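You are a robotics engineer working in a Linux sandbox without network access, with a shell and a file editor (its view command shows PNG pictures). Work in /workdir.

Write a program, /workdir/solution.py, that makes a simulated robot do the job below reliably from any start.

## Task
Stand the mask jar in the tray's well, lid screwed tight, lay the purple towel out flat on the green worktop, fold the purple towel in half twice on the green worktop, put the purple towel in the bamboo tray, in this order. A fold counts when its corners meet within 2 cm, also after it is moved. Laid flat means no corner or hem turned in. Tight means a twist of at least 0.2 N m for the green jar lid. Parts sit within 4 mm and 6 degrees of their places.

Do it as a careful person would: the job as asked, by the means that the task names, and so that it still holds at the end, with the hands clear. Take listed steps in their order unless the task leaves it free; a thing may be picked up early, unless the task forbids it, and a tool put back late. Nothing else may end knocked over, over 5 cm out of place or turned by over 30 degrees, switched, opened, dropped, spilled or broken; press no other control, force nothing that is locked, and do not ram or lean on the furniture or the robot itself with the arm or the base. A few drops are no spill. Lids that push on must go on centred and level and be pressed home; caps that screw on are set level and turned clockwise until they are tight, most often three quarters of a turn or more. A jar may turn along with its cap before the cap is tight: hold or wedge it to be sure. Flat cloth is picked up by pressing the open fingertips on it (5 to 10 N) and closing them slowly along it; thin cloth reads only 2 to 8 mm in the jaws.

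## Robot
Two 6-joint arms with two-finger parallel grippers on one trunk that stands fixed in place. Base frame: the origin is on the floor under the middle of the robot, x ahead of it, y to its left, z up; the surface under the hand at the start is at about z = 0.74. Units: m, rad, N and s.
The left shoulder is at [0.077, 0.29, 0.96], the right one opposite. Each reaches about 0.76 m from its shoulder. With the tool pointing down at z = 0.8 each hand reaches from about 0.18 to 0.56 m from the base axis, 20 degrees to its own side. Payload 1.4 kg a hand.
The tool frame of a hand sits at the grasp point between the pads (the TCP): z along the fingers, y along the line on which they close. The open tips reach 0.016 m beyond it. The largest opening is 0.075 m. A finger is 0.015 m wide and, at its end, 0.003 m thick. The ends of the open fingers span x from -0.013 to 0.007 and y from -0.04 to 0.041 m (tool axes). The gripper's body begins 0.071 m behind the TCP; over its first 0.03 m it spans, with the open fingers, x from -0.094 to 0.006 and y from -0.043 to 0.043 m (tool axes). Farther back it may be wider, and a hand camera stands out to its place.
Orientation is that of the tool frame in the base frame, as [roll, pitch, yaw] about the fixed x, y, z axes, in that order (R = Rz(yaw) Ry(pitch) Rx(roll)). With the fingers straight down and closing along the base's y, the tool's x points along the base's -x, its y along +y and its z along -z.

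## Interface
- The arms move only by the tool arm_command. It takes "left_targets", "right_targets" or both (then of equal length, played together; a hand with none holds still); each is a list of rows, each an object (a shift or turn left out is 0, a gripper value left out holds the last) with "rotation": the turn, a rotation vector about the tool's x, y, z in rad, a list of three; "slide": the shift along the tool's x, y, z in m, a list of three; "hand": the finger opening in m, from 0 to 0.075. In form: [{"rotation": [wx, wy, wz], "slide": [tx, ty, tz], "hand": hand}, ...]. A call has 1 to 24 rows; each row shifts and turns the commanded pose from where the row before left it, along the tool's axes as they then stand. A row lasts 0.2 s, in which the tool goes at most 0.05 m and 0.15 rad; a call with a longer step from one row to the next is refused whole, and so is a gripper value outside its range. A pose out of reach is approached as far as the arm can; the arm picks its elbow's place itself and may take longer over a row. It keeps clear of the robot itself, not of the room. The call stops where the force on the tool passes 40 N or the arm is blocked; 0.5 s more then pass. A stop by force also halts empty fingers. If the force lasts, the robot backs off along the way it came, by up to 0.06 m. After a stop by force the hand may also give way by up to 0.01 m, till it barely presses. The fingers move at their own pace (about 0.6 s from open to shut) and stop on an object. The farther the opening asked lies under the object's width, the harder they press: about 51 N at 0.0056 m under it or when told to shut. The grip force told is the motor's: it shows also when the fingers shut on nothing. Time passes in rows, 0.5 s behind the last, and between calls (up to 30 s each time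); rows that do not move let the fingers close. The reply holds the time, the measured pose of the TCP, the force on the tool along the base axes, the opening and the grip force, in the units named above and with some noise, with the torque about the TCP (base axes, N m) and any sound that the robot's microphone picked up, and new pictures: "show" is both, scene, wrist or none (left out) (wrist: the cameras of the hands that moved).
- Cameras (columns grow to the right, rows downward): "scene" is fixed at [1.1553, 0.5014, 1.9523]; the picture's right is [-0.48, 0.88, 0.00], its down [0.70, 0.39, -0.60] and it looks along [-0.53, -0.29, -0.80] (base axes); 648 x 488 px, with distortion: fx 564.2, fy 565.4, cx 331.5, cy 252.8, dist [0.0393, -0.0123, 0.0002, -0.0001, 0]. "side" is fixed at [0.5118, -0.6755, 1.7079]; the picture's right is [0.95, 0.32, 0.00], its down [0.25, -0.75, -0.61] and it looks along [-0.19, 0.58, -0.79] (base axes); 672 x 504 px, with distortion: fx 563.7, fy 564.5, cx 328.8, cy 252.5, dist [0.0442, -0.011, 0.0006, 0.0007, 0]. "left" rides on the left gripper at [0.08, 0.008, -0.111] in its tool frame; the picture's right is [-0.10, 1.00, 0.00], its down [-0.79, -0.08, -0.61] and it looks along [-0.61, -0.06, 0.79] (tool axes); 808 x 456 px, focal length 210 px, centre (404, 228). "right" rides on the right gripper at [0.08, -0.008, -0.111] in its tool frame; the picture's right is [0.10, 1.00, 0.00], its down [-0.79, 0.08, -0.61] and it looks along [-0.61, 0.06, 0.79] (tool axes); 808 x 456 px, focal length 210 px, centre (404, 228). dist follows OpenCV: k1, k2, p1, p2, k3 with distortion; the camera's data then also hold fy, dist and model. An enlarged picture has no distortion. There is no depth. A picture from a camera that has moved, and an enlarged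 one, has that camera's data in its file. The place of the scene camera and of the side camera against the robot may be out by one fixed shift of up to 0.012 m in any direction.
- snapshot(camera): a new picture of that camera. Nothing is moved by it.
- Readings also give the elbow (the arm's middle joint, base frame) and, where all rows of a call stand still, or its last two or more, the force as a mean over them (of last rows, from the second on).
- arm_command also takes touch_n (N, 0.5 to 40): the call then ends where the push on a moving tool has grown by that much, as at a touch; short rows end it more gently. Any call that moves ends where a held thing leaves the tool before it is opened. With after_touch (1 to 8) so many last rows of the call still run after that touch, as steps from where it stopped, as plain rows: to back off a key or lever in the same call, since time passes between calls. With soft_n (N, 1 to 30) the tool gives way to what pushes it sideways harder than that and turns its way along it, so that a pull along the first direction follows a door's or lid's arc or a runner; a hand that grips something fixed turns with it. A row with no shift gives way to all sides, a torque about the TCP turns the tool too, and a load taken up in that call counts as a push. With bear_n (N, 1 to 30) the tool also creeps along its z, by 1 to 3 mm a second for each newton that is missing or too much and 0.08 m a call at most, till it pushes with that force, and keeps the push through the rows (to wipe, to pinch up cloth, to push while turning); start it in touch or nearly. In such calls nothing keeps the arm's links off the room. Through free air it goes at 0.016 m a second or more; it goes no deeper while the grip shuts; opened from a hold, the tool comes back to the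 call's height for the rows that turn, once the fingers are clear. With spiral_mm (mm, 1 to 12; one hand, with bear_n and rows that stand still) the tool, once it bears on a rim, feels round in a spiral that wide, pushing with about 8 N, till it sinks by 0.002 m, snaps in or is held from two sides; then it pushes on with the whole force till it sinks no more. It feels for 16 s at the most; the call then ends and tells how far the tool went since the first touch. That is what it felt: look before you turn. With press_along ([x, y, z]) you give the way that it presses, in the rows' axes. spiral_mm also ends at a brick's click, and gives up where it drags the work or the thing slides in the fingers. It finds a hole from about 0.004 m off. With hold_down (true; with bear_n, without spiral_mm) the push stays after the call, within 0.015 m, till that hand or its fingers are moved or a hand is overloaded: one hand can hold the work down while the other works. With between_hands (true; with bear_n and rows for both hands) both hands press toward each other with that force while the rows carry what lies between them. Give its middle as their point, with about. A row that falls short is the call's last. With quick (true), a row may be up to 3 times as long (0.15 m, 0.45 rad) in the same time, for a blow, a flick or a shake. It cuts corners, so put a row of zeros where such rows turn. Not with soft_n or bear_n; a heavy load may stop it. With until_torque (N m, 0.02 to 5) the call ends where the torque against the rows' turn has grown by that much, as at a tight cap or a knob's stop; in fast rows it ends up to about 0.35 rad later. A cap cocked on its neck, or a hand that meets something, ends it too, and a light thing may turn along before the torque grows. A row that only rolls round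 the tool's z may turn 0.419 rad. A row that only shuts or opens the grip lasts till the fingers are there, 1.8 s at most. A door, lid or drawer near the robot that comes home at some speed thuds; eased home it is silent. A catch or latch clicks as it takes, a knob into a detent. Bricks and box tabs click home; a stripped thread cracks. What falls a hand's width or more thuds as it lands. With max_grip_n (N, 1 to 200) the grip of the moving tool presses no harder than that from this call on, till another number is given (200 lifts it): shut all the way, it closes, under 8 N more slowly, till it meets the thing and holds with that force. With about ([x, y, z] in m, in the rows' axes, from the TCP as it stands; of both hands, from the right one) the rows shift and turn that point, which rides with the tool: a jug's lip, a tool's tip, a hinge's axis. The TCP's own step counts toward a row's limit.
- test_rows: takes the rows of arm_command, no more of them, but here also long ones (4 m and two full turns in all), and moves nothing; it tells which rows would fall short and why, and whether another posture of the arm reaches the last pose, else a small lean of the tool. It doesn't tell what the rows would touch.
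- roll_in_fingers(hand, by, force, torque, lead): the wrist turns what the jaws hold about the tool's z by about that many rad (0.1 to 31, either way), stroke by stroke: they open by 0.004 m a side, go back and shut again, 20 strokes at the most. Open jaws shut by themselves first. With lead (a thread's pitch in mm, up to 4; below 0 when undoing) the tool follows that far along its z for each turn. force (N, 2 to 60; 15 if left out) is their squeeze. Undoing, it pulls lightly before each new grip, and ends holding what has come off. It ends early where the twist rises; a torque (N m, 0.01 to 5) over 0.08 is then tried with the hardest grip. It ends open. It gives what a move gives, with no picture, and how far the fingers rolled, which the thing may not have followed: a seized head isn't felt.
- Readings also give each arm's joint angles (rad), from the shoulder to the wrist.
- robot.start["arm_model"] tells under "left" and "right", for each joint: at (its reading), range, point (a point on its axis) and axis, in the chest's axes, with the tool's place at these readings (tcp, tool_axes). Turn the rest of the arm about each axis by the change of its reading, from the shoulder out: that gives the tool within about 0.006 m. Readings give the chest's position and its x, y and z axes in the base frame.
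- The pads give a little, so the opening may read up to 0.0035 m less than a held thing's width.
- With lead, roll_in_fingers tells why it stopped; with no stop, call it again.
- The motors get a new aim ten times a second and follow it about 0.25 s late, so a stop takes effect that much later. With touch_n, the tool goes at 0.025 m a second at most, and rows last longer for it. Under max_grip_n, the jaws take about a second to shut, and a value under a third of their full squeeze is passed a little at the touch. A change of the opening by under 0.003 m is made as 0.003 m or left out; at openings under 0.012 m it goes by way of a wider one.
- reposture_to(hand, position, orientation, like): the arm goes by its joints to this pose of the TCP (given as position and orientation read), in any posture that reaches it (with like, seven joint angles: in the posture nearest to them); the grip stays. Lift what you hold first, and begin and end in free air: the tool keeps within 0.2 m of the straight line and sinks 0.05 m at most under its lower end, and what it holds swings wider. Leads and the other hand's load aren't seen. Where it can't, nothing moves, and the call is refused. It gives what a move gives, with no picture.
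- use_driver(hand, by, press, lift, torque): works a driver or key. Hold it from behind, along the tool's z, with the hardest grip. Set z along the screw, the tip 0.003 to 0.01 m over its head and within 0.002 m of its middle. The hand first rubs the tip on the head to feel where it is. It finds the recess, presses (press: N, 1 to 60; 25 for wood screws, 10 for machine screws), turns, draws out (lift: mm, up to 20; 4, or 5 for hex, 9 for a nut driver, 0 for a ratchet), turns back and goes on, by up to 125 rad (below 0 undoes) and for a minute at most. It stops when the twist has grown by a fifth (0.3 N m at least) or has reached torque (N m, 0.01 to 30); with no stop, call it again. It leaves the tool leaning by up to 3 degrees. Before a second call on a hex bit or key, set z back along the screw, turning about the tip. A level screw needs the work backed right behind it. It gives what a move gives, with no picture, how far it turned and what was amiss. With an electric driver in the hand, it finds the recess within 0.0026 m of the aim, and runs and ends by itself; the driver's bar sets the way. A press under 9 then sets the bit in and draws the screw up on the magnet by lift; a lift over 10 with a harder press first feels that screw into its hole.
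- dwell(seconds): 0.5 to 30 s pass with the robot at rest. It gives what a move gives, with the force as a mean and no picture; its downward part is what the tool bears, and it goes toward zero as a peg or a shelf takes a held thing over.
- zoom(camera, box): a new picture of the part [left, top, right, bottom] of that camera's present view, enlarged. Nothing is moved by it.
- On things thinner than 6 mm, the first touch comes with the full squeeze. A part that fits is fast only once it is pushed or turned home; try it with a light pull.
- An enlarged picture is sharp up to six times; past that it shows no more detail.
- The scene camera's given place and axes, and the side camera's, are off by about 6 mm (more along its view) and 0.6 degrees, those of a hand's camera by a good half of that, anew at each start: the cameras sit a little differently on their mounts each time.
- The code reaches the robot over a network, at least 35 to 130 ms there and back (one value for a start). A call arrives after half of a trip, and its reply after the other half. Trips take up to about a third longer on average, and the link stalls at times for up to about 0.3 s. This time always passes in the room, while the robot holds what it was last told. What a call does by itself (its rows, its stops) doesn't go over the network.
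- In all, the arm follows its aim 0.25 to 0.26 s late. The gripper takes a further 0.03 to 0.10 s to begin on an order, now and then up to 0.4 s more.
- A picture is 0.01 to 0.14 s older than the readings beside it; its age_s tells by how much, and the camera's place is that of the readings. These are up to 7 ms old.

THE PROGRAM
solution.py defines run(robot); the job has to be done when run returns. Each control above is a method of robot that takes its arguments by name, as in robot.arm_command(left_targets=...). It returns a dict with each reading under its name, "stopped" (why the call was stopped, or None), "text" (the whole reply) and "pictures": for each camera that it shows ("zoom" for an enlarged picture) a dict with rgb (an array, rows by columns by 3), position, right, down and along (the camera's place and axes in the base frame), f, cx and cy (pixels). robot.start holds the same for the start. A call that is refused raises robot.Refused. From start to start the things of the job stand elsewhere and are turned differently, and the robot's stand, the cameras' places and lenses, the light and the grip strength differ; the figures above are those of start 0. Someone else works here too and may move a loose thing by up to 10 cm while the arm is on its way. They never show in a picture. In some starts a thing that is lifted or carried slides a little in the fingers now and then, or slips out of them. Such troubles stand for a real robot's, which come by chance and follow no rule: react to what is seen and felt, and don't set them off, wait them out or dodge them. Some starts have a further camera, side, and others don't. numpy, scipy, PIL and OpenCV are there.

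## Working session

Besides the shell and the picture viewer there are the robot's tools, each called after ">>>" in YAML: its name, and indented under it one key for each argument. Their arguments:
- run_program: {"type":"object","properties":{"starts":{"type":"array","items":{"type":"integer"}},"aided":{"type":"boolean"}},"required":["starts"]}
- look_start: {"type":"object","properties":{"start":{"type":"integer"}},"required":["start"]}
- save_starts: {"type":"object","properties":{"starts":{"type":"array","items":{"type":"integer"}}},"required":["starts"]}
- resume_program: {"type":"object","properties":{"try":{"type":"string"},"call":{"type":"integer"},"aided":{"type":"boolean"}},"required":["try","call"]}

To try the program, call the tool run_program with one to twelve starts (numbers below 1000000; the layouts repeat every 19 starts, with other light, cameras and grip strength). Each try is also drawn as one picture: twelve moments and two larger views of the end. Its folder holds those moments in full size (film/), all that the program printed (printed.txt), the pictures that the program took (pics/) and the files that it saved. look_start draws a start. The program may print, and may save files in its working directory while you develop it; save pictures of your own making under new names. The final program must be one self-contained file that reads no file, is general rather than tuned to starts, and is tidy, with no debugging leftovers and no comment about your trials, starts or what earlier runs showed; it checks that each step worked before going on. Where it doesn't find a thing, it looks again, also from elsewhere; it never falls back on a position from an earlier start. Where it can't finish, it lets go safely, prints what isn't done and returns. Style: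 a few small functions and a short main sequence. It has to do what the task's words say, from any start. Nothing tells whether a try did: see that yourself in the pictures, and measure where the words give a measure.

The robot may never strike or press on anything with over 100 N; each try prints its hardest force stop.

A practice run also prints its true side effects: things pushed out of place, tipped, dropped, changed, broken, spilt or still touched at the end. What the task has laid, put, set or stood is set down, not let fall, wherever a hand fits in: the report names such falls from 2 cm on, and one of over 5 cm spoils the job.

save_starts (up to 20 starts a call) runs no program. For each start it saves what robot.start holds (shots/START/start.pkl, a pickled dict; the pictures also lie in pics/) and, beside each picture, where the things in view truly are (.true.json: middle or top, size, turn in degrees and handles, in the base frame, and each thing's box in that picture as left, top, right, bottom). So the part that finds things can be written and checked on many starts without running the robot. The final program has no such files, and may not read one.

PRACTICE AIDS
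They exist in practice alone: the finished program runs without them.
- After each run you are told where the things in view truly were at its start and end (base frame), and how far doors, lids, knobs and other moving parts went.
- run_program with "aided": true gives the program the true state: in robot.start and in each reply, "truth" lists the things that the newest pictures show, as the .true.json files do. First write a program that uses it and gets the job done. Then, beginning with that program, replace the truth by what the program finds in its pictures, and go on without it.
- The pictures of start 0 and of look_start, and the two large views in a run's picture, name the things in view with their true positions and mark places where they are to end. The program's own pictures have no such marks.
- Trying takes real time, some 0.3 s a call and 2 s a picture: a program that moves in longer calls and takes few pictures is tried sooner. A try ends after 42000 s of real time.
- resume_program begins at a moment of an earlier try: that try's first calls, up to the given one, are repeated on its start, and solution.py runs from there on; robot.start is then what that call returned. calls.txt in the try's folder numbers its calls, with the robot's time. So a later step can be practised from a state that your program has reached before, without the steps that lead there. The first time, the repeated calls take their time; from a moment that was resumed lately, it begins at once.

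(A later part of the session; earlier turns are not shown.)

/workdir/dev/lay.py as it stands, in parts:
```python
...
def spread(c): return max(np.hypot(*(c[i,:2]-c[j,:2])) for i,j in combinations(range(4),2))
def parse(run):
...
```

View /workdir/pics/m.png

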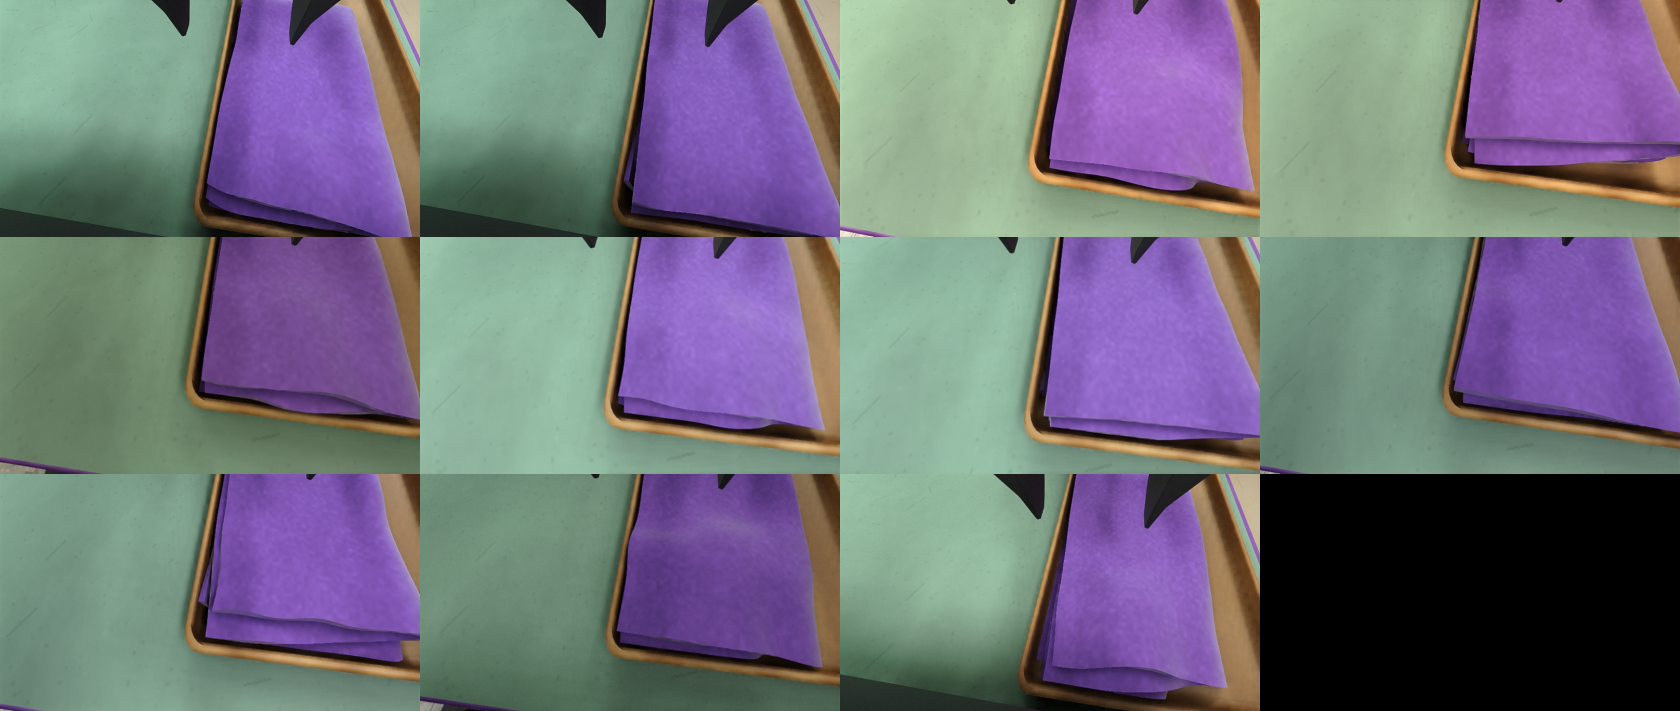

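```bash
cd /workdir/dev; grep -h -B1 -A1 " drawn " ../runs/130_start*/dev.txt | cut -c1-120; grep -h " stow " ../runs/130_start*/dev.txt | cut -c1-100 | paste - - - -; for r in 122 123 124 125 126 127 128 129; do grep -h "VARIANT\| IN  \|start  " ../runs/${r}_*/dev.txt | cut -c1-190; done
```

```text
299 pinch r [311 -43 24] [-0.0 0.23 -0.01] Fz 9.6 gap 16.9
301 drawn r [303 -289 51] [0.02 0.72 -0.05] Fz 0.7 gap 13.1
304 LAY IN [[210, -189, 8], [209, -192, 14], [213, -186, 20], [223, -185, 25]]
--
556 pinch r [306 -40 24] [0.01 0.22 -0.04] Fz 8.2 gap 18.2
558 drawn r [297 -288 49] [0.03 0.71 -0.05] Fz -0.3 gap 16.4
561 LAY IN [[215, -179, 13], [202, -203, 14], [199, -200, 19], [208, -202, 30]]
--
350 pinch r [446 -81 22] [0.02 0.23 -0.03] Fz 10.0 gap 18.5
352 drawn r [452 -330 48] [0.01 0.71 -0.02] Fz 0.1 gap 16.5
355 LAY IN [[364, -208, 8], [357, -230, 14], [354, -229, 19], [362, -228, 25]]
--
584 pinch r [435 -96 23] [0.02 0.24 -0.04] Fz 11.9 gap 12.5
586 drawn r [447 -328 50] [0.02 0.72 -0.02] Fz 0.5 gap 9.2
589 LAY IN [[353, -211, 8], [351, -227, 14], [346, -234, 17], [360, -228, 29]]
--
1235 pinch r [392 -82 25] [0.02 0.23 -0.02] Fz 12.4 gap 13.7
1237 drawn r [396 -334 51] [0.02 0.71 -0.05] Fz 0.3 gap 11.3
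1240 LAY IN [[320, -217, 13], [310, -230, 14], [304, -235, 18], [318, -232, 27]]
--
357 pinch r [401 -147 24] [0.01 0.23 -0.04] Fz 11.9 gap 15.0
359 drawn r [399 -385 50] [0.03 0.71 -0.05] Fz 1.1 gap 12.6
362 LAY IN [[312, -276, 8], [308, -282, 14], [302, -289, 20], [312, -287, 27]]
--
613 pinch r [400 -144 23] [0.01 0.23 -0.07] Fz 9.9 gap 18.0
615 drawn r [401 -386 49] [0.03 0.71 -0.04] Fz 0.5 gap 15.0
618 LAY IN [[313, -275, 9], [306, -295, 16], [301, -297, 24], [309, -294, 31]]
--
303 pinch r [389 -157 24] [0.01 0.23 -0.04] Fz 8.8 gap 11.2
305 drawn r [395 -388 52] [0.03 0.71 -0.05] Fz 0.8 gap 7.4
308 LAY IN [[324, -262, 8], [324, -261, 16], [315, -274, 21], [322, -272, 29]]
--
724 pinch r [397 -146 24] [0.0 0.24 -0.04] Fz 10.4 gap 10.9
726 drawn r [399 -387 51] [0.02 0.72 -0.04] Fz -0.1 gap 9.6
729 LAY IN [[327, -262, 10], [321, -276, 13], [307, -285, 18], [312, -284, 24]]
--
961 pinch r [396 -156 24] [0.01 0.22 -0.04] Fz 10.8 gap 13.9
963 drawn r [395 -391 53] [0.03 0.71 -0.05] Fz 0.2 gap 10.2
966 LAY IN [[314, -264, 16], [306, -281, 14], [305, -285, 20], [318, -294, 28]]
--
441 pinch r [331 -204 23] [0.0 0.21 -0.01] Fz 8.8 gap 14.0
443 drawn r [329 -440 51] [0.04 0.71 -0.05] Fz -0.2 gap 12.7
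446 LAY IN [[252, -330, 8], [249, -330, 14], [235, -339, 18], [244, -334, 24]]
--
720 pinch r [305 -218 24] [-0.01 0.22 -0.01] Fz 11.4 gap 12.7
722 drawn r [302 -449 50] [0.04 0.72 -0.06] Fz -0.1 gap 8.8
725 LAY IN [[212, -327, 8], [202, -345, 14], [202, -352, 23], [213, -357, 27]]
287 stow 0.29 [147. 231.] 1.58	296 stow 0.23 [159.5 220. ] 0.008333	307 stow -0.001512 [153.2 222. ] 0.08634	315 stow -0.004546 [133.6 224.5] 0.18
323 stow 0.002875 [133.6 216.2] 0.19	544 stow 0.29 [148.7 227.8] 1.55	553 stow 0.24 [157.1 225.1] 0.03491	564 stow -0.0055 [159.6 226.5] -4.371e-08
572 stow -0.009139 [134.6 229.6] -0.09397	580 stow 0.001932 [130.5 220.5] -0.01639	338 stow 0.30 [147.3 231.8] 1.60	347 stow 0.23 [159.1 222.5] 0.05929
358 stow 0.0009017 [150.9 230.9] 0.09879	366 stow -0.00193 [135.  231.2] 0.034	374 stow 0.0009464 [133.8 223.5] 0.17	572 stow 0.30 [147.7 233.5] 1.60
581 stow 0.24 [160.2 221.7] 0.06032	592 stow -0.003889 [162.2 234.1] -0.05058	600 stow -0.003554 [143.2 235.1] -0.12	608 stow 0.0003348 [147.  228.4] -0.12
616 stow 0.0005 [137.2 228.2] -4.371e-08	1223 stow 0.31 [146.9 234.3] 1.64	1232 stow 0.23 [154.2 228.9] 0.03491	1243 stow -0.002364 [155.9 234. ] 0.02189
1251 stow -0.002 [127.5 231. ] -4.371e-08	1259 stow -0.0025 [132.  223.5] -0.03491	345 stow 0.30 [149.6 230.5] 1.61	354 stow 0.22 [154.5 223.5] 0.03491
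365 stow 0.008 [169.4 229.6] 0.03491	373 stow -0.001 [160.1 231. ] 0.03491	381 stow 0.001 [132.  229.5] -4.371e-08	389 stow -0.0025 [133.5 223.5] 0.14
601 stow 0.29 [146.7 230.8] 1.54	610 stow 0.23 [155.  225.4] 0.06981	621 stow 0.001505 [164.1 229.5] 0.04471	629 stow 0.001 [139.5 231. ] -0.10
637 stow -0.0025 [136.5 225. ] 0.06981	291 stow 0.30 [148.9 229.1] 1.65	300 stow 0.23 [157.5 225.4] 0.03491	311 stow 0.007 [151.6 226.6] 0.03491
319 stow -0.0004998 [148.5 231. ] -4.371e-08	327 stow 0.001 [131.3 234.9] 0.10	335 stow 0.0003847 [132.  223.5] -0.07864	712 stow 0.31 [148.5 237. ] 1.62
721 stow 0.23 [156.6 232.7] 0.04919	949 stow 0.29 [150.3 232.5] 1.54	958 stow 0.22 [156.5 225.1] 0.03491	969 stow -0.0009765 [156.7 229.6] 0.05377
977 stow -0.0008528 [135.1 233.9] 0.05103	985 stow -3.525e-05 [136.7 223. ] -0.08702	429 stow 0.30 [151.5 231. ] 1.57	438 stow 0.22 [154.5 232.5] -4.371e-08
449 stow -0.001 [155.8 222.9] 0.03491	457 stow -0.0005 [136.5 226.3] -4.371e-08	465 stow 0.002 [128.7 220.7] -4.371e-08	708 stow 0.31 [152.7 230.4] 1.50
717 stow 0.22 [156.  227.9] -0.01695	728 stow -0.008 [147.  226.6] -4.371e-08	736 stow -0.002 [127.5 229.5] -4.371e-08	744 stow 0.0005001 [126.1 224.4] -4.371e-08
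 312 start     bot ( 39,214) | ( -2,  3) ( -4,  9) (  6,  9) t-3 ( 10, -0) z [3, 9, 15, 22] spread 11 hand (  1,-147) F [3.1, -0.4, 1.9] gap 74.9
 345 IN        bot ( 38,-32) | ( -5, -3) ( -9,  5) (  4, 13) t-3 ( 13,  8) z [8, 14, 20, 26] spread 18 hand (111,-151) F [-3.9, 1.1, -0.9] gap 74.9
 351 start     bot ( 38,-32) | ( -5, -3) ( -9,  5) (  4, 13) t-3 ( 13,  8) z [8, 14, 20, 26] spread 18 hand (  1,-145) F [1.3, 0.0, 1.3] gap 74.9
VARIANT off=.06,hs=(.07,.088,.09,.08,.035),yaw=-.25
 312 start     bot ( 39,214) | ( -2,  3) ( -4,  9) (  6,  9) t-3 ( 10, -0) z [3, 9, 15, 22] spread 11 hand (  1,-147) F [3.1, -0.4, 1.9] gap 74.9
 335 IN        bot ( 21,-46) | ( -1,  3) ( -4, 11) ( 11, 18) t-3 ( 15,  7) z [8, 14, 20, 26] spread 21 hand ( 81,-151) F [-1.1, 0.3, -0.2] gap 74.9
VARIANT off=.03,rolls=(.5,.6,.6,.5,.3),hs=(.055,.065,.068,.062,.035)
 312 start     bot ( 39,214) | ( -2,  3) ( -4,  9) (  6,  9) t-3 ( 10, -0) z [3, 9, 15, 22] spread 11 hand (  1,-147) F [3.1, -0.4, 1.9] gap 74.9
 335 IN        bot ( 31,-37) | ( -3,  0) ( -5,  6) (  8, 11) t-3 ( 13,  5) z [8, 14, 20, 28] spread 16 hand (112,-150) F [-1.2, 0.5, -0.2] gap 74.9
VARIANT off=.0,yaw=0
 312 start     bot ( 39,214) | ( -2,  3) ( -4,  9) (  6,  9) t-3 ( 10, -0) z [3, 9, 15, 22] spread 11 hand (  1,-147) F [3.1, -0.4, 1.9] gap 74.9
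 335 IN        bot ( 47,-31) | ( -5, -7) (-11,  0) (  1,  9) t-3 ( 12,  9) z [8, 14, 20, 27] spread 17 hand (141,-151) F [-0.2, -0.8, -1.7] gap 74.9
VARIANT off=.03,r1=.5,rolls=(.9,1,1,.9,.7),hs=(.05,.058,.06,.05,.03)
 312 start     bot ( 39,214) | ( -2,  3) ( -4,  9) (  6,  9) t-3 ( 10, -0) z [3, 9, 15, 22] spread 11 hand (  1,-147) F [3.1, -0.4, 1.9] gap 74.9
 335 IN        bot ( 39,-18) | (  1, -5) ( -1, -2) ( 12,  1) t-3 ( 13,  3) z [8, 14, 20, 27] spread 13 hand (114,-152) F [2.6, -0.6, -0.1] gap 74.9
VARIANT off=.015,yaw=-.05,r1=.5,rolls=(.8,.9,.9,.8,.6),hs=(.05,.058,.055,.035,.028)
 312 start     bot ( 39,214) | ( -2,  3) ( -4,  9) (  6,  9) t-3 ( 10, -0) z [3, 9, 15, 22] spread 11 hand (  1,-147) F [3.1, -0.4, 1.9] gap 74.9
 335 IN        bot ( 44, -8) | ( -2,-10) ( -7, -8) (  4, -7) t-3 ( 11,  1) z [8, 14, 20, 27] spread 11 hand (128,-151) F [1.9, -2.0, -1.1] gap 74.5
VARIANT off=.015,yaw=-.05,r1=.5,rolls=(.9,1.1,1.1,1.,.7),hs=(.055,.065,.07,.068,.035)
 312 start     bot ( 39,214) | ( -2,  3) ( -4,  9) (  6,  9) t-3 ( 10, -0) z [3, 9, 15, 22] spread 11 hand (  1,-147) F [3.1, -0.4, 1.9] gap 74.9
 335 IN        bot ( 46,-22) | (  1, -8) ( -4, -3) (  6, -2) t-3 ( 10,  1) z [8, 14, 21, 27] spread 10 hand (128,-152) F [5.6, -4.0, -0.2] gap 74.9
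```

```bash
cd /workdir/dev; cat > t_.py <<'EOF'
from lay import *
np.set_printoptions(precision=1,suppress=True,linewidth=170)
A=[]
for run in (114,119,120,130):
    C=[c for c in parse(run) if 'F2' in c and 'F1' in c]
    if not C: continue
    D=np.array([(c['F2'][1:]-c['F2'][0])[:,:2].ravel() for c in C]);F=np.array([np.r_[(c['F1'][1]-c['F1'][0])[:2],(c['F1'][2]-c['F1'][3])[:2]] for c in C])
    S=np.array([spread(c['F2']) for c in C])
    print(run,len(C),'F1',np.median(F,0),F.std(0),'F2',np.median(D,0),1.48*np.median(abs(D-np.median(D,0)),0),'P>20',(S>20).mean().round(2),'P>15',(S>15).mean().round(2))
    if run==130:
        for c,d,f,s in zip(C,D,F,S): print(c['d'][9:],c['n'],f,d,round(s))
EOF
python3 t_.py; diff parts_119/f_fold.py parts_121/f_fold.py | head -70; grep -h "crease2\|beyond\|LAY F2" ../runs/130_start316/dev.txt ../runs/130_start307/dev.txt | cut -c1-150
```

```text
114 22 F1 [-1.5  1.5  3.5 13. ] [6.9 3.8 5.8 3.7] F2 [ -0.5   2.   11.5  -1.   11.5 -10. ] [5.2 3.  5.9 6.7 8.1 5.9] P>20 0.55 P>15 0.77
119 30 F1 [ 9.   3.   9.5 13. ] [5.2 2.9 3.5 3.2] F2 [ 9.   3.  10.5  5.   5.5 -5. ] [5.2 3.  8.9 5.9 6.7 4.4] P>20 0.2 P>15 0.6
120 31 F1 [ 7.  3.  9. 13.] [6.4 3.9 3.1 3.3] F2 [ 7.  4. 11.  5.  5. -4.] [ 7.4  3.  10.4  5.9  8.9  7.4] P>20 0.26 P>15 0.61
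130 24 F1 [ 5.  2.  7. 13.] [4.  3.5 3.2 4.2] F2 [ 5.   2.   5.   6.   0.5 -5.5] [3.7 4.4 4.4 7.4 5.2 9.6] P>20 0.33 P>15 0.54
301 198 [ 5.  5.  9. 14.] [ 5.  4. 11. -1.  8. -5.] 11
301 455 [4. 5. 7. 8.] [ 5.  6. 14.  5. 11. -7.] 15
305 249 [-3. -1. 10. 16.] [-2.  0.  5.  1.  2. -7.] 9
305 483 [ 0. -1.  8. 16.] [  0.  -1.  -1.   0.   2. -14.] 14
307 584 [ 0.  4. 10. 17.] [ 2.  6.  3. 20. -3. 22.] 22
307 748 [ 2.  8. 12. 13.] [ 3.  8. -2. 17. -8. 11.] 17
307 969 [12. -6. 12. 25.] [ 11.  -6.  17. -18.  10. -13.] 25
307 1134 [6. 5. 2. 8.] [ 6.  2.  2.  6.  1. -6.] 12
308 256 [ 8.  2.  6. 14.] [ 8.  2.  5.  6. -1. -4.] 12
308 512 [4. 3. 5. 8.] [ 5.  2.  6.  4.  3. -4.] 9
311 202 [ 4.  2.  6. 15.] [ 6.  1.  3.  3.  3. -1.] 6
311 446 [12. -5. 11. 16.] [ 13.  -3.  14.   1.  -2. -12.] 21
311 623 [ 8.  5.  7. 12.] [ 7.  6.  4. 15.  0. 12.] 16
311 860 [ 5. -2.  7. 12.] [  5.  -1.   6.  -2.  -3. -18.] 19
312 179 [10.  5.  6. 13.] [ 9.  5. 15.  8. 10. -3.] 17
313 340 [ 5.  5.  5. 10.] [ 5.  5.  0. 14. -1.  7.] 14
314 181 [2. 8. 3. 9.] [ 3.  7.  2.  9.  4. -4.] 13
315 272 [ 6.  2.  7. 11.] [ 9.  2.  7. 14.  3. -7.] 21
315 460 [-2.  2. 10. 13.] [-1.  1. -8.  9. -4. -3.] 13
315 619 [ 3.  2.  6. 13.] [  3.   1.   1.   0.  -3. -13.] 15
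316 416 [ 7. -1.  5. 18.] [  8.  -1.  -1.   1. -10. -15.] 23
316 574 [ 9.  1. -1.  6.] [  9.   0.   6.  11.   6. -25.] 36
316 764 [-1.  4. 12. 20.] [ 0.  5.  8. 16. -2. 22.] 22
316 922 [ 7. -1.  6. 14.] [  7.  -1.   8.   6.  -8. -12.] 24
4a5,8
> ADVANCE = {"left": ([0.144, 0.149], [0.0085, 0.026]),       # how far the crease lies from the far edge,
>            "right": ([0.1345, 0.149], [0.0, 0.025])}        # and how far the hand has to go on for that
> 
> 
59,60c63,64
<                 behind[arm] -= np.clip(1.7 * ((far[arm] - crease) @ ahead - P2['c1'][arm.side]), 0, 0.025)
<             place = sum(far.values()) / 2 + (held[arm] + P2['y'] - arm.sign * P2['slack']) * left - behind[arm] * ahead
---
>                 behind[arm] -= np.interp((far[arm] - crease) @ ahead, *ADVANCE[arm.side])
>             place = sum(far.values()) / 2 + (held[arm] + 0.0085 - arm.sign * 0.001) * left - behind[arm] * ahead
67c71
<     ease(body, {arm: (place + P2['land'] * ahead, 0.029, axes) for arm, (place, axes) in goals.items()})
---
>     ease(body, {arm: (place + 0.009 * ahead, 0.029, axes) for arm, (place, axes) in goals.items()})
82,85c86,91
< def profile(view, y):
<     """How far forward and how high the cloth is that a view shows, taking it to lie in the upright plane at y."""
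<     rays = view.rays(np.argwhere(largest(ndimage.binary_opening(is_towel(view) & view.clear, iterations=2)))[:, ::-1])
<     return (view.place + rays * (y - view.place[1]) / rays[:, 1:2] - TOP * UP).T[::2]
---
> def foremost(view, y, low, high):
>     """How far forward the cloth reaches between two heights, taking it to lie in the upright plane at y."""
>     rays = view.rays(np.moveaxis(np.indices(view.rgb.shape[:2])[::-1], 0, -1))
>     x, _, height = np.moveaxis(view.place + rays * (y - view.place[1]) / rays[..., 1:2] - TOP * UP, -1, 0)
>     cloth = ndimage.binary_opening(is_towel(view) & view.clear, iterations=2)
>     return max(x[largest(cloth & (low < height) & (height < high))], default=np.nan)
88,89c94,95
< def overhang(body, corner):
<     """How far forward of a corner the end in the right hand reaches."""
---
> def shortfall(body, corner):
>     """How far the end in the right hand has to go forward to come down on a corner; nothing if they don't show together."""
91,96c97,99
<     (x, height), (lower_x, lower_height) = profile(view, tips_place(body.right)[1]), profile(view, corner[1])
<     beyond = max(x[height > 0.058], default=1) - max(lower_x[lower_height < 0.016], default=0)
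<     trace("beyond", beyond, view)
<     if abs(beyond) > 0.04:
<         raise Failed("the towel's ends were not seen together")
<     return beyond
---
>     short = foremost(view, corner[1], -0.02, 0.016) - foremost(view, tips_place(body.right)[1], 0.058, 0.15) - 0.004
>     trace("beyond", -0.004 - short, view)
>     return short if abs(short) < 0.04 else 0.0
119c122
<     trace("landed", tips_place(arm) - goal, goal); trace("stack", "held")
---
>     trace("landed", tips_place(arm) - goal, goal)
143c146
<         goal = goal + [0.6 * (P2['over'] - overhang(body, corner)) if step else 0, np.clip(1.7 * (length - P2['c2']), 0, 0.03)]
---
>         goal = goal + [0.6 * shortfall(body, corner) if step else 0, np.clip(1.7 * (length - 0.2185), 0, 0.03)]
154c157
<     """Where the folded towel's four corners lie, from the lowest one up. Three level views give the cloth's
---
>     """Where the folded towel's four corners lie, and how unsure each is. Three level views give the cloth's
165c168
<     levels = min(([a, b, c, d] for a in range(1, 6) for b in range(a + 4, 13) for c in range(b + 3, 30) for d in range(c + 5, 40)),
---
>     levels = min(([a, b, c, d] for a in range(1, 6) for b in range(a + 4, 13) for c in range(b + 4, 30) for d in range(c + 5, 40)),
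168c171,179
<     return tips[levels]
---
>     return tips[levels], flaws[levels]
> 
> 
> def corners_meet(body, point):
>     """Whether the four corners meet with something to spare for the move; less is asked to spare each time the towel is folded anew."""
>     corners, flaws = stacked_corners(body, point)
>     apart, spare = norm(corners[:, None] - corners).max(), 0.75 ** body.foldings
478 crease2 [229.3 -66.  -54.2] [[472 49 49] [468 37 45] [483 75 3] [490 74 14]] open 0.27 top 74
481 crease2 [218.2 -66.  -35.8] [[478 60 50] [473 49 47] [483 75 3] [490 74 14]] open 0.27 top 87
484 beyond 91.0 true -12.0
502 LAY F2 [[491, 84, 3], [499, 83, 10], [490, 85, 15], [481, 69, 21]]
636 crease2 [226.7 -63.7 -48.8] [[480 -6 42] [484 9 68] [498 58 14] [489 58 5]] open 0.26 top 72
639 crease2 [218.7 -63.7 -34.9] [[486 7 50] [490 22 81] [498 59 14] [490 58 5]] open 0.26 top 86
642 beyond -8.2 true -8.1
660 LAY F2 [[496, 65, 3], [505, 65, 8], [502, 76, 14], [502, 40, 20]]
826 crease2 [236.9 -71.5 -52.4] [[481 47 43] [474 31 56] [489 66 5] [487 71 17]] open 0.26 top 71
829 crease2 [220.1 -71.5 -22.4] [[487 65 51] [479 56 64] [489 66 4] [488 71 17]] open 0.26 top 82
832 beyond 86.4 true -2.0
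850 LAY F2 [[488, 69, 3], [488, 74, 8], [496, 85, 13], [486, 91, 19]]
984 crease2 [231.5 -61.2 -56.6] [[476 10 56] [491 32 69] [497 80 11] [491 80 3]] open 0.27 top 71
987 crease2 [220.6 -61.2 -34.5] [[475 22 51] [490 46 64] [497 80 11] [491 80 3]] open 0.26 top 67
990 beyond 85.2 true -7.1
1008 LAY F2 [[497, 88, 3], [504, 87, 8], [505, 94, 13], [489, 76, 28]]
646 crease2 [225.7 -62.3 -51. ] [[478 44 55] [476 15 60] [473 71 3] [473 76 19]] open 0.26 top 83
649 crease2 [223.7 -62.3 -38.7] [[487 48 55] [483 24 64] [473 72 3] [473 76 19]] open 0.26 top 89
652 beyond 11.6 true 14.0
670 LAY F2 [[476, 76, 3], [478, 82, 8], [479, 96, 10], [473, 98, 18]]
810 crease2 [221.2 -63.5 -51. ] [[476 18 63] [477 49 62] [481 78 14] [479 71 7]] open 0.26 top 85
813 crease2 [222.4 -63.5 -46.4] [[483 23 75] [487 48 73] [481 78 14] [479 71 7]] open 0.26 top 97
816 beyond 7.8 true 6.0
834 LAY F2 [[485, 78, 3], [488, 86, 8], [483, 95, 15], [477, 89, 23]]
1031 crease2 [229.2 -62.6 -52.9] [[480 69 3] [491 64 8] [493 25 40] [482 18 53]] open 0.27 top 76
1034 crease2 [217.5 -62.6 -34.8] [[480 69 3] [491 64 8] [498 33 49] [488 26 62]] open 0.26 top 90
1037 beyond -4.1 true -7.0
1055 LAY F2 [[485, 79, 3], [496, 73, 9], [502, 61, 19], [495, 66, 24]]
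1196 crease2 [222.3 -67.3 -53.9] [[490 70 12] [484 67 5] [481 -1 54] [480 33 63]] open 0.27 top 82
1199 crease2 [221.1 -67.3 -47.4] [[490 70 12] [484 67 6] [490 21 62] [486 36 71]] open 0.27 top 92
1202 beyond -1.2 true 0.1
1220 LAY F2 [[490, 78, 4], [496, 80, 10], [492, 84, 15], [491, 72, 24]]
```

```bash
cd /workdir/dev; cat > t_.py <<'EOF'
import re,glob,ast,numpy as np
np.set_printoptions(precision=2,suppress=True,linewidth=170)
R=[]
for f in sorted(glob.glob('../runs/119_start*/dev.txt')+glob.glob('../runs/120_start*/dev.txt')+glob.glob('../runs/13?_start*/dev.txt')):
    cr=[]
    for l in open(f):
        if 'PARAMS' in l: cr=[];F1=None
        m=re.search(r'^(\d+) crease2 \[([^\]]*)\]',l)
        if m: cr.append([float(x) for x in m[2].split()])
        m=re.search(r'^(\d+) LAY F1 (.*)',l)
        if m: F1=np.array(ast.literal_eval(m[2]),float)
        m=re.search(r'^(\d+) LAY F2 (.*)',l)
        if m and len(cr)==2:
            p=np.array(ast.literal_eval(m[2]),float);d=p[1:,1]-p[0,1]
            R.append([int(f.split('/')[2][:3]),int(f.split('start')[1].split('/')[0]),cr[0][0],cr[1][0],cr[0][2],cr[1][2],*d,p[0,1]])
R=np.array(R);print(len(R))
y=R[:,7:9].mean(1)
for r,v in sorted(zip(R.tolist(),y),key=lambda a:a[0][3]): print('%d %d L1 %.0f L2 %.0f g %.0f %.0f  s%3.0f t%3.0f u%3.0f y0 %.0f'%tuple(r))
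for cols in([2],[3],[2,3],[2,3,4],[5],[3,5]):
    X=np.c_[R[:,cols]-R[:,cols].mean(0),np.ones(len(R))];w=np.ones(len(R))
    for _ in range(10):
        k=np.linalg.lstsq(X*w[:,None],y*w,rcond=None)[0];e=y-X@k;w=1/np.sqrt(1+(e/10)**2)
    print(cols,k,'sd',e.std(),1.48*np.median(abs(e)))
print(y.std())
EOF
python3 t_.py
```

```text
85
119 201 L1 235 L2 208 g -52 -24  s  6 t 13 u -2 y0 -8
119 210 L1 232 L2 211 g -52 -29  s  5 t 11 u -1 y0 95
119 200 L1 235 L2 211 g -53 -23  s  6 t 11 u -2 y0 31
119 208 L1 213 L2 213 g -49 -49  s  2 t  1 u -7 y0 68
120 215 L1 230 L2 213 g -48 -30  s  3 t  9 u -7 y0 38
130 315 L1 233 L2 213 g -48 -24  s  2 t 14 u -7 y0 -26
130 308 L1 229 L2 214 g -57 -39  s  2 t  6 u -4 y0 27
119 207 L1 223 L2 214 g -55 -46  s -2 t-11 u-11 y0 72
130 315 L1 228 L2 214 g -51 -35  s  1 t  9 u -3 y0 -27
119 209 L1 223 L2 214 g -49 -41  s  3 t  9 u -3 y0 8
120 223 L1 214 L2 214 g -50 -50  s  2 t -6 u-11 y0 15
120 217 L1 228 L2 214 g -54 -38  s -3 t -4 u-10 y0 68
120 218 L1 214 L2 214 g -53 -53  s -4 t -2 u -6 y0 -117
120 223 L1 227 L2 214 g -56 -42  s  3 t  5 u -6 y0 21
130 312 L1 240 L2 214 g -51 -21  s  5 t  8 u -3 y0 74
120 215 L1 237 L2 215 g -57 -27  s  7 t 15 u  4 y0 39
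119 201 L1 216 L2 215 g -50 -50  s  5 t  8 u -4 y0 -44
119 208 L1 215 L2 215 g -55 -55  s  1 t -4 u-13 y0 78
119 211 L1 217 L2 215 g -49 -49  s  3 t  7 u -7 y0 15
120 222 L1 216 L2 215 g -50 -50  s -3 t -9 u-16 y0 16
130 308 L1 216 L2 215 g -51 -51  s  2 t  4 u -4 y0 24
119 209 L1 228 L2 216 g -52 -34  s  0 t  8 u  0 y0 33
120 214 L1 222 L2 216 g -49 -44  s  3 t  9 u  0 y0 18
120 220 L1 216 L2 216 g -51 -51  s  2 t  7 u -4 y0 -35
120 222 L1 229 L2 216 g -48 -31  s  7 t 16 u  8 y0 9
120 214 L1 217 L2 216 g -53 -53  s  4 t  4 u -7 y0 13
130 315 L1 230 L2 216 g -63 -43  s  1 t  0 u-13 y0 -8
120 213 L1 225 L2 216 g -51 -40  s  3 t  5 u -4 y0 23
119 203 L1 218 L2 216 g -52 -52  s -2 t -6 u-10 y0 11
120 222 L1 231 L2 216 g -52 -31  s  5 t 16 u 12 y0 20
120 214 L1 228 L2 217 g -51 -35  s  4 t  4 u  3 y0 8
119 211 L1 217 L2 217 g -50 -50  s  6 t  8 u -5 y0 16
130 311 L1 227 L2 217 g -50 -35  s  1 t  3 u -1 y0 22
130 311 L1 234 L2 217 g -54 -28  s  6 t 15 u 12 y0 24
120 221 L1 232 L2 217 g -55 -33  s -7 t -8 u-19 y0 80
130 305 L1 218 L2 217 g -52 -52  s -1 t  0 u-14 y0 81
130 311 L1 221 L2 217 g -50 -45  s -1 t -2 u-18 y0 25
119 211 L1 225 L2 218 g -52 -41  s  0 t  0 u -7 y0 32
130 305 L1 217 L2 218 g -50 -50  s  0 t  1 u -7 y0 82
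130 307 L1 229 L2 218 g -53 -35  s -6 t-18 u-13 y0 79
119 202 L1 236 L2 218 g -52 -22  s  6 t  4 u  1 y0 85
120 215 L1 229 L2 218 g -49 -32  s  4 t 10 u -6 y0 36
130 301 L1 218 L2 218 g -53 -53  s  6 t  5 u -7 y0 116
119 204 L1 224 L2 218 g -58 -48  s  0 t  5 u-12 y0 21
120 216 L1 225 L2 218 g -49 -40  s  3 t  4 u -5 y0 22
120 223 L1 224 L2 218 g -55 -46  s  4 t  6 u -1 y0 22
119 200 L1 218 L2 218 g -49 -49  s  3 t -2 u-10 y0 21
130 314 L1 219 L2 218 g -51 -50  s  7 t  9 u -4 y0 25
119 203 L1 232 L2 218 g -50 -27  s  3 t 17 u 20 y0 13
120 219 L1 220 L2 218 g -51 -49  s  8 t 13 u  1 y0 16
130 316 L1 229 L2 218 g -54 -36  s -1 t  1 u-15 y0 84
119 202 L1 224 L2 218 g -54 -44  s  3 t  5 u -2 y0 76
120 215 L1 224 L2 218 g -51 -44  s -1 t -5 u-13 y0 26
119 207 L1 223 L2 218 g -49 -41  s  1 t  1 u -8 y0 71
119 202 L1 219 L2 219 g -53 -52  s  3 t  2 u -8 y0 76
120 216 L1 222 L2 219 g -51 -47  s -3 t-10 u-17 y0 17
130 316 L1 227 L2 219 g -49 -35  s  0 t 11 u-25 y0 65
119 210 L1 221 L2 219 g -50 -44  s -1 t  5 u -3 y0 74
130 313 L1 221 L2 219 g -48 -43  s  5 t 14 u  7 y0 -38
119 206 L1 220 L2 219 g -56 -53  s  9 t  2 u -9 y0 118
120 213 L1 219 L2 219 g -51 -51  s  6 t  8 u -2 y0 19
120 221 L1 228 L2 219 g -52 -37  s  6 t  9 u  6 y0 71
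119 204 L1 222 L2 219 g -52 -46  s  4 t  7 u -5 y0 27
119 205 L1 242 L2 220 g -57 -27  s  5 t  1 u -5 y0 90
119 208 L1 220 L2 220 g -52 -49  s  5 t -1 u -7 y0 68
120 215 L1 221 L2 220 g -52 -49  s  1 t  0 u-13 y0 26
120 217 L1 220 L2 220 g -52 -50  s  5 t  5 u -8 y0 69
120 219 L1 224 L2 220 g -50 -42  s  4 t  6 u -4 y0 28
119 206 L1 223 L2 220 g -53 -45  s  8 t  8 u -1 y0 122
120 213 L1 227 L2 220 g -51 -37  s  7 t 16 u  2 y0 21
130 316 L1 237 L2 220 g -52 -22  s  5 t 16 u 22 y0 69
119 200 L1 225 L2 220 g -52 -39  s  6 t 17 u 15 y0 26
120 212 L1 229 L2 220 g -58 -41  s  6 t  9 u  3 y0 80
130 316 L1 232 L2 221 g -57 -34  s -1 t  6 u-12 y0 88
120 217 L1 226 L2 221 g -51 -40  s  5 t  3 u -4 y0 71
130 301 L1 223 L2 221 g -53 -46  s  4 t -1 u -5 y0 116
130 307 L1 222 L2 221 g -54 -47  s  2 t  6 u -6 y0 78
119 210 L1 223 L2 222 g -51 -42  s  5 t 13 u  7 y0 80
120 221 L1 226 L2 222 g -56 -44  s  2 t  1 u -5 y0 81
130 307 L1 221 L2 222 g -51 -46  s  8 t 17 u 11 y0 78
119 205 L1 224 L2 223 g -54 -43  s  1 t-10 u-12 y0 105
119 206 L1 224 L2 224 g -53 -42  s  0 t -9 u -7 y0 117
130 307 L1 226 L2 224 g -51 -39  s  6 t 20 u 22 y0 76
120 219 L1 238 L2 226 g -56 -26  s  4 t 12 u 16 y0 27
130 311 L1 225 L2 228 g -62 -51  s -3 t  1 u-12 y0 36
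[2] [0.41 0.32] sd 7.153947539860475 6.049081948474302
[3] [-0.17 -0.13] sd 7.730486696543175 5.316541099763025
[2, 3] [0.41 0.02 0.34] sd 7.146521028695109 5.940118868601685
[2, 3, 4] [0.51 0.29 0.77 0.61] sd 6.681059513333786 5.786961139454903
[5] [0.34 0.31] sd 6.896814055833524 6.156786267486263
[3, 5] [0.32 0.39 0.6 ] sd 6.75792370544808 6.5066243956513246
7.655823032018038
```

```bash
cd /workdir/runs; grep -B4 -A12 "REDO" 130_start311/dev.txt | cut -c1-170; echo; grep -B4 "towel was not found\|towel was lost\|can't reach" 130_start3{01,05,08,11,15}/dev.txt | cut -c1-190; grep -h " edge " 1[123]?_start*/dev.txt | awk '{a=$4<0?-$4:$4; n++; if(a>1.7)k++; if($6>0)s++; if(a>1.7&&$6>0)c++} END{print n,k,s,c}'; grep " shape 0.[2-9]\| shape 1\| edge \|FAILED\|slid" 130_start307/dev.txt | cut -c1-140 | head -48
```

```text
724 pinch r [397 -146 24] [0.0 0.24 -0.04] Fz 10.4 gap 10.9
726 drawn r [399 -387 51] [0.02 0.72 -0.04] Fz -0.1 gap 9.6
729 LAY IN [[327, -262, 10], [321, -276, 13], [307, -285, 18], [312, -284, 24]]
732 shape 0.278 [[307 -285 18] [312 -284 24] [327 -262 10] [321 -276 13]] open 0.28 top 54
732 REDO [171.  232.5]
735 pinch r [335 -308 32] [0.0 -0.0 0.0] Fz 7.4 gap 9.3
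741 shape 0.352 [[348 166 3] [349 195 9] [309 -36 3] [308 -56 10]] open 0.36 top 50
741 edge 0.25 -0.15 -1.00 -0.24
741 grip [336.  -27.1] 0.61
744 pinch r [340 -26 22] [0.0 0.01 0.61] Fz 8.2 gap 3.7
748 shape 0.180 [[352 158 3] [355 198 3] [272 -32 3] [281 -16 50]] open 0.33 top 50
748 grip [361.5 159.3] 0.63
752 pinch l [369 150 25] [0.03 -0.04 0.63] Fz 9.0 gap 13.9
756 pinch l [365 154 24] [0.01 -0.02 0.63] Fz 9.2 gap 4.3
770 stretch 0.41 0.003262 0.004 0.0037
778 shape 0.594 [[451 175 3] [302 287 3] [503 -89 3] [249 -193 3]] open 0.59 top 25
778 edge 0.27 1.97 -1.00 -0.06553

130_start301/dev.txt-352 grip [348.5 111. ] 1.11
130_start301/dev.txt-355 pinch l [344 110 24] [-0.02 -0.01 1.11] Fz 12.5 gap 0.7
130_start301/dev.txt-359 pinch l [344 106 24] [-0.02 -0.02 1.11] Fz 10.5 gap 0.0
130_start301/dev.txt-363 pinch l [345 107 22] [-0.02 -0.01 1.11] Fz 9.4 gap 2.0
130_start301/dev.txt:364 FAILED the towel was lost on the way
--
130_start305/dev.txt-414 shape 0.025 [[237 -176 -9] [241 -196 -12] [256 -151 -48] [238 -172 -15]] open 0.24 top 60
130_start305/dev.txt-414 grip [336.5 -36.4] -3.11
130_start305/dev.txt-419 pinch l [353 -55 29] [0.08 -0.07 -2.96] Fz 11.9 gap 2.0
130_start305/dev.txt-  ! 420 arm_command ['right hand out of reach, approached as far as the arm can: row 13 (row 13: the arm would meet the other arm; short by 0.007 m and 0.0 rad)']
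130_start305/dev.txt:420 FAILED the towel was lost on the way
--
130_start308/dev.txt-443 shape 0.439 [[276 147 3] [399 135 19] [529 -174 3] [468 34 3]] open 0.46 top 52
130_start308/dev.txt-443 edge 0.21 0.29 1.00 -0.11
130_start308/dev.txt-443 grip [455.7  -3.6] 0.14
130_start308/dev.txt-446 pinch l [459 -8 20] [0.11 -0.01 0.14] Fz 9.7 gap 4.4
130_start308/dev.txt:449 FAILED the towel was not found
--
130_start311/dev.txt-388 shape 0.403 [[420 170 3] [541 22 17] [412 169 31] [370 182 3]] open 0.4 top 48
130_start311/dev.txt-388 edge 0.31 -2.25 1.00 -0.0166
130_start311/dev.txt-388 grip [335.  205.1] -2.63
130_start311/dev.txt-393 pinch r [347 228 27] [0.5 0.12 3.14] Fz 9.0 gap 5.3
130_start311/dev.txt:393 FAILED the right hand can't reach [0.3 0.2 0.8]
--
130_start315/dev.txt-393 shape 0.408 [[614 3 3] [606 -238 33] [448 93 7] [601 227 3]] open 0.41 top 42
130_start315/dev.txt-393 edge 0.20 -0.85 -1.00 -0.04034
130_start315/dev.txt-393 grip [486.1 104. ] -0.79
130_start315/dev.txt-396 pinch r [497 114 18] [0.89 -0.13 -0.29] Fz 7.3 gap 4.4
130_start315/dev.txt:399 FAILED the towel was not found
504 41 42 16
167 shape 0.253 [[447 47 3] [615 15 3] [602 191 22] [445 80 33]] open 0.26 top 74
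167 edge 0.16 -0.17 1.00 0.04246
170 slid [578.  101.5] [-89.6 -22.9] l [515 75 27] [0.49 -0.16 -0.36] Fz 5.2 gap 50.0
173 shape 0.286 [[401 38 3] [548 -9 3] [543 179 21] [371 82 24]] open 0.3 top 63
173 edge 0.17 -0.18 1.00 -0.02868
203 shape 0.826 [[358 -92 3] [631 -135 5] [580 281 3] [453 150 13]] open 0.81 top 26
203 edge 0.27 1.42 -1.00 -0.001378
230 shape 0.750 [[290 12 30] [510 -116 21] [566 235 3] [298 293 3]] open 0.74 top 36
230 edge 0.28 -1.80 -1.00 0.04375
233 slid [425.  212.5] [-53.7 -76.9] l [380 137 18] [0.02 0.0 -0.23] Fz 4.8 gap 49.7
236 shape 0.569 [[288 6 30] [510 -116 21] [491 206 3] [293 238 3]] open 0.57 top 36
236 edge 0.20 -1.74 -1.00 -0.01176
272 FAILED a hand was stopped on its way
289 shape 0.355 [[344 -166 24] [586 -86 21] [321 -33 3] [328 -38 38]] open 0.37 top 67
289 edge 0.22 -0.66 -1.00 -0.17
296 shape 0.224 [[345 -157 20] [580 -40 10] [278 32 3] [299 -26 3]] open 0.42 top 71
502 FAILED the fingers missed the towel
509 shape 0.519 [[463 -39 34] [648 116 4] [373 241 3] [323 -15 4]] open 0.52 top 37
509 edge 0.26 -0.19 -1.00 -0.21
541 shape 0.728 [[405 -55 3] [543 157 3] [459 433 4] [267 239 3]] open 0.72 top 33
541 edge 0.27 -0.78 -1.00 -0.01777
554 FAILED the fingers missed the towel
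561 shape 0.726 [[405 -55 3] [543 157 3] [459 433 4] [267 239 3]] open 0.72 top 33
561 edge 0.33 0.44 -1.00 -0.17
584 shape 1.015 [[272 -134 3] [546 -125 3] [542 305 3] [267 297 3]] open 1.0 top 7
625 shape 0.515 [[477 -110 16] [467 -127 3] [474 308 3] [474 312 21]] open 0.51 top 21
701 shape 0.591 [[605 110 3] [600 -137 30] [381 161 3] [590 340 4]] open 0.59 top 42
701 edge 0.27 -0.87 -1.00 -0.03178
728 shape 0.998 [[611 16 3] [344 -58 3] [249 351 5] [500 431 8]] open 0.98 top 10
728 edge 0.42 0.23 -1.00 -0.22
748 shape 1.015 [[539 -109 3] [262 -97 4] [271 334 3] [542 325 9]] open 1.0 top 9
789 shape 0.519 [[475 -103 3] [487 -90 15] [473 339 16] [471 331 9]] open 0.52 top 20
864 shape 0.662 [[528 189 9] [406 380 3] [294 126 3] [430 -67 3]] open 0.65 top 34
864 edge 0.35 -0.43 1.00 -0.07956
883 shape 0.850 [[603 201 9] [333 192 8] [361 -108 4] [638 -91 3]] open 0.84 top 19
883 edge 0.36 0.08124 -1.00 -0.24
905 shape 0.926 [[547 246 20] [274 239 16] [263 -119 6] [535 -124 3]] open 0.92 top 20
905 edge 0.39 -0.02867 -1.00 -0.32
916 FAILED the fingers missed the towel
922 shape 0.936 [[547 251 16] [278 277 25] [244 -83 6] [519 -115 3]] open 0.92 top 25
922 edge 0.40 -0.08895 1.00 -0.09992
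949 shape 0.971 [[577 307 3] [322 337 3] [383 -85 3] [654 -35 3]] open 0.95 top 21
949 edge 0.42 0.15 -1.00 -0.21
969 shape 1.007 [[527 312 3] [258 292 3] [266 -130 3] [541 -119 3]] open 0.99 top 8
1010 shape 0.507 [[491 314 3] [503 308 8] [478 -96 3] [466 -121 3]] open 0.51 top 28
1086 shape 0.610 [[388 184 9] [588 367 8] [548 85 3] [595 -128 16]] open 0.6 top 41
1086 edge 0.27 -0.83 -1.00 -0.009625
1109 shape 0.961 [[249 281 11] [486 407 8] [614 -5 3] [350 -85 3]] open 0.95 top 23
```

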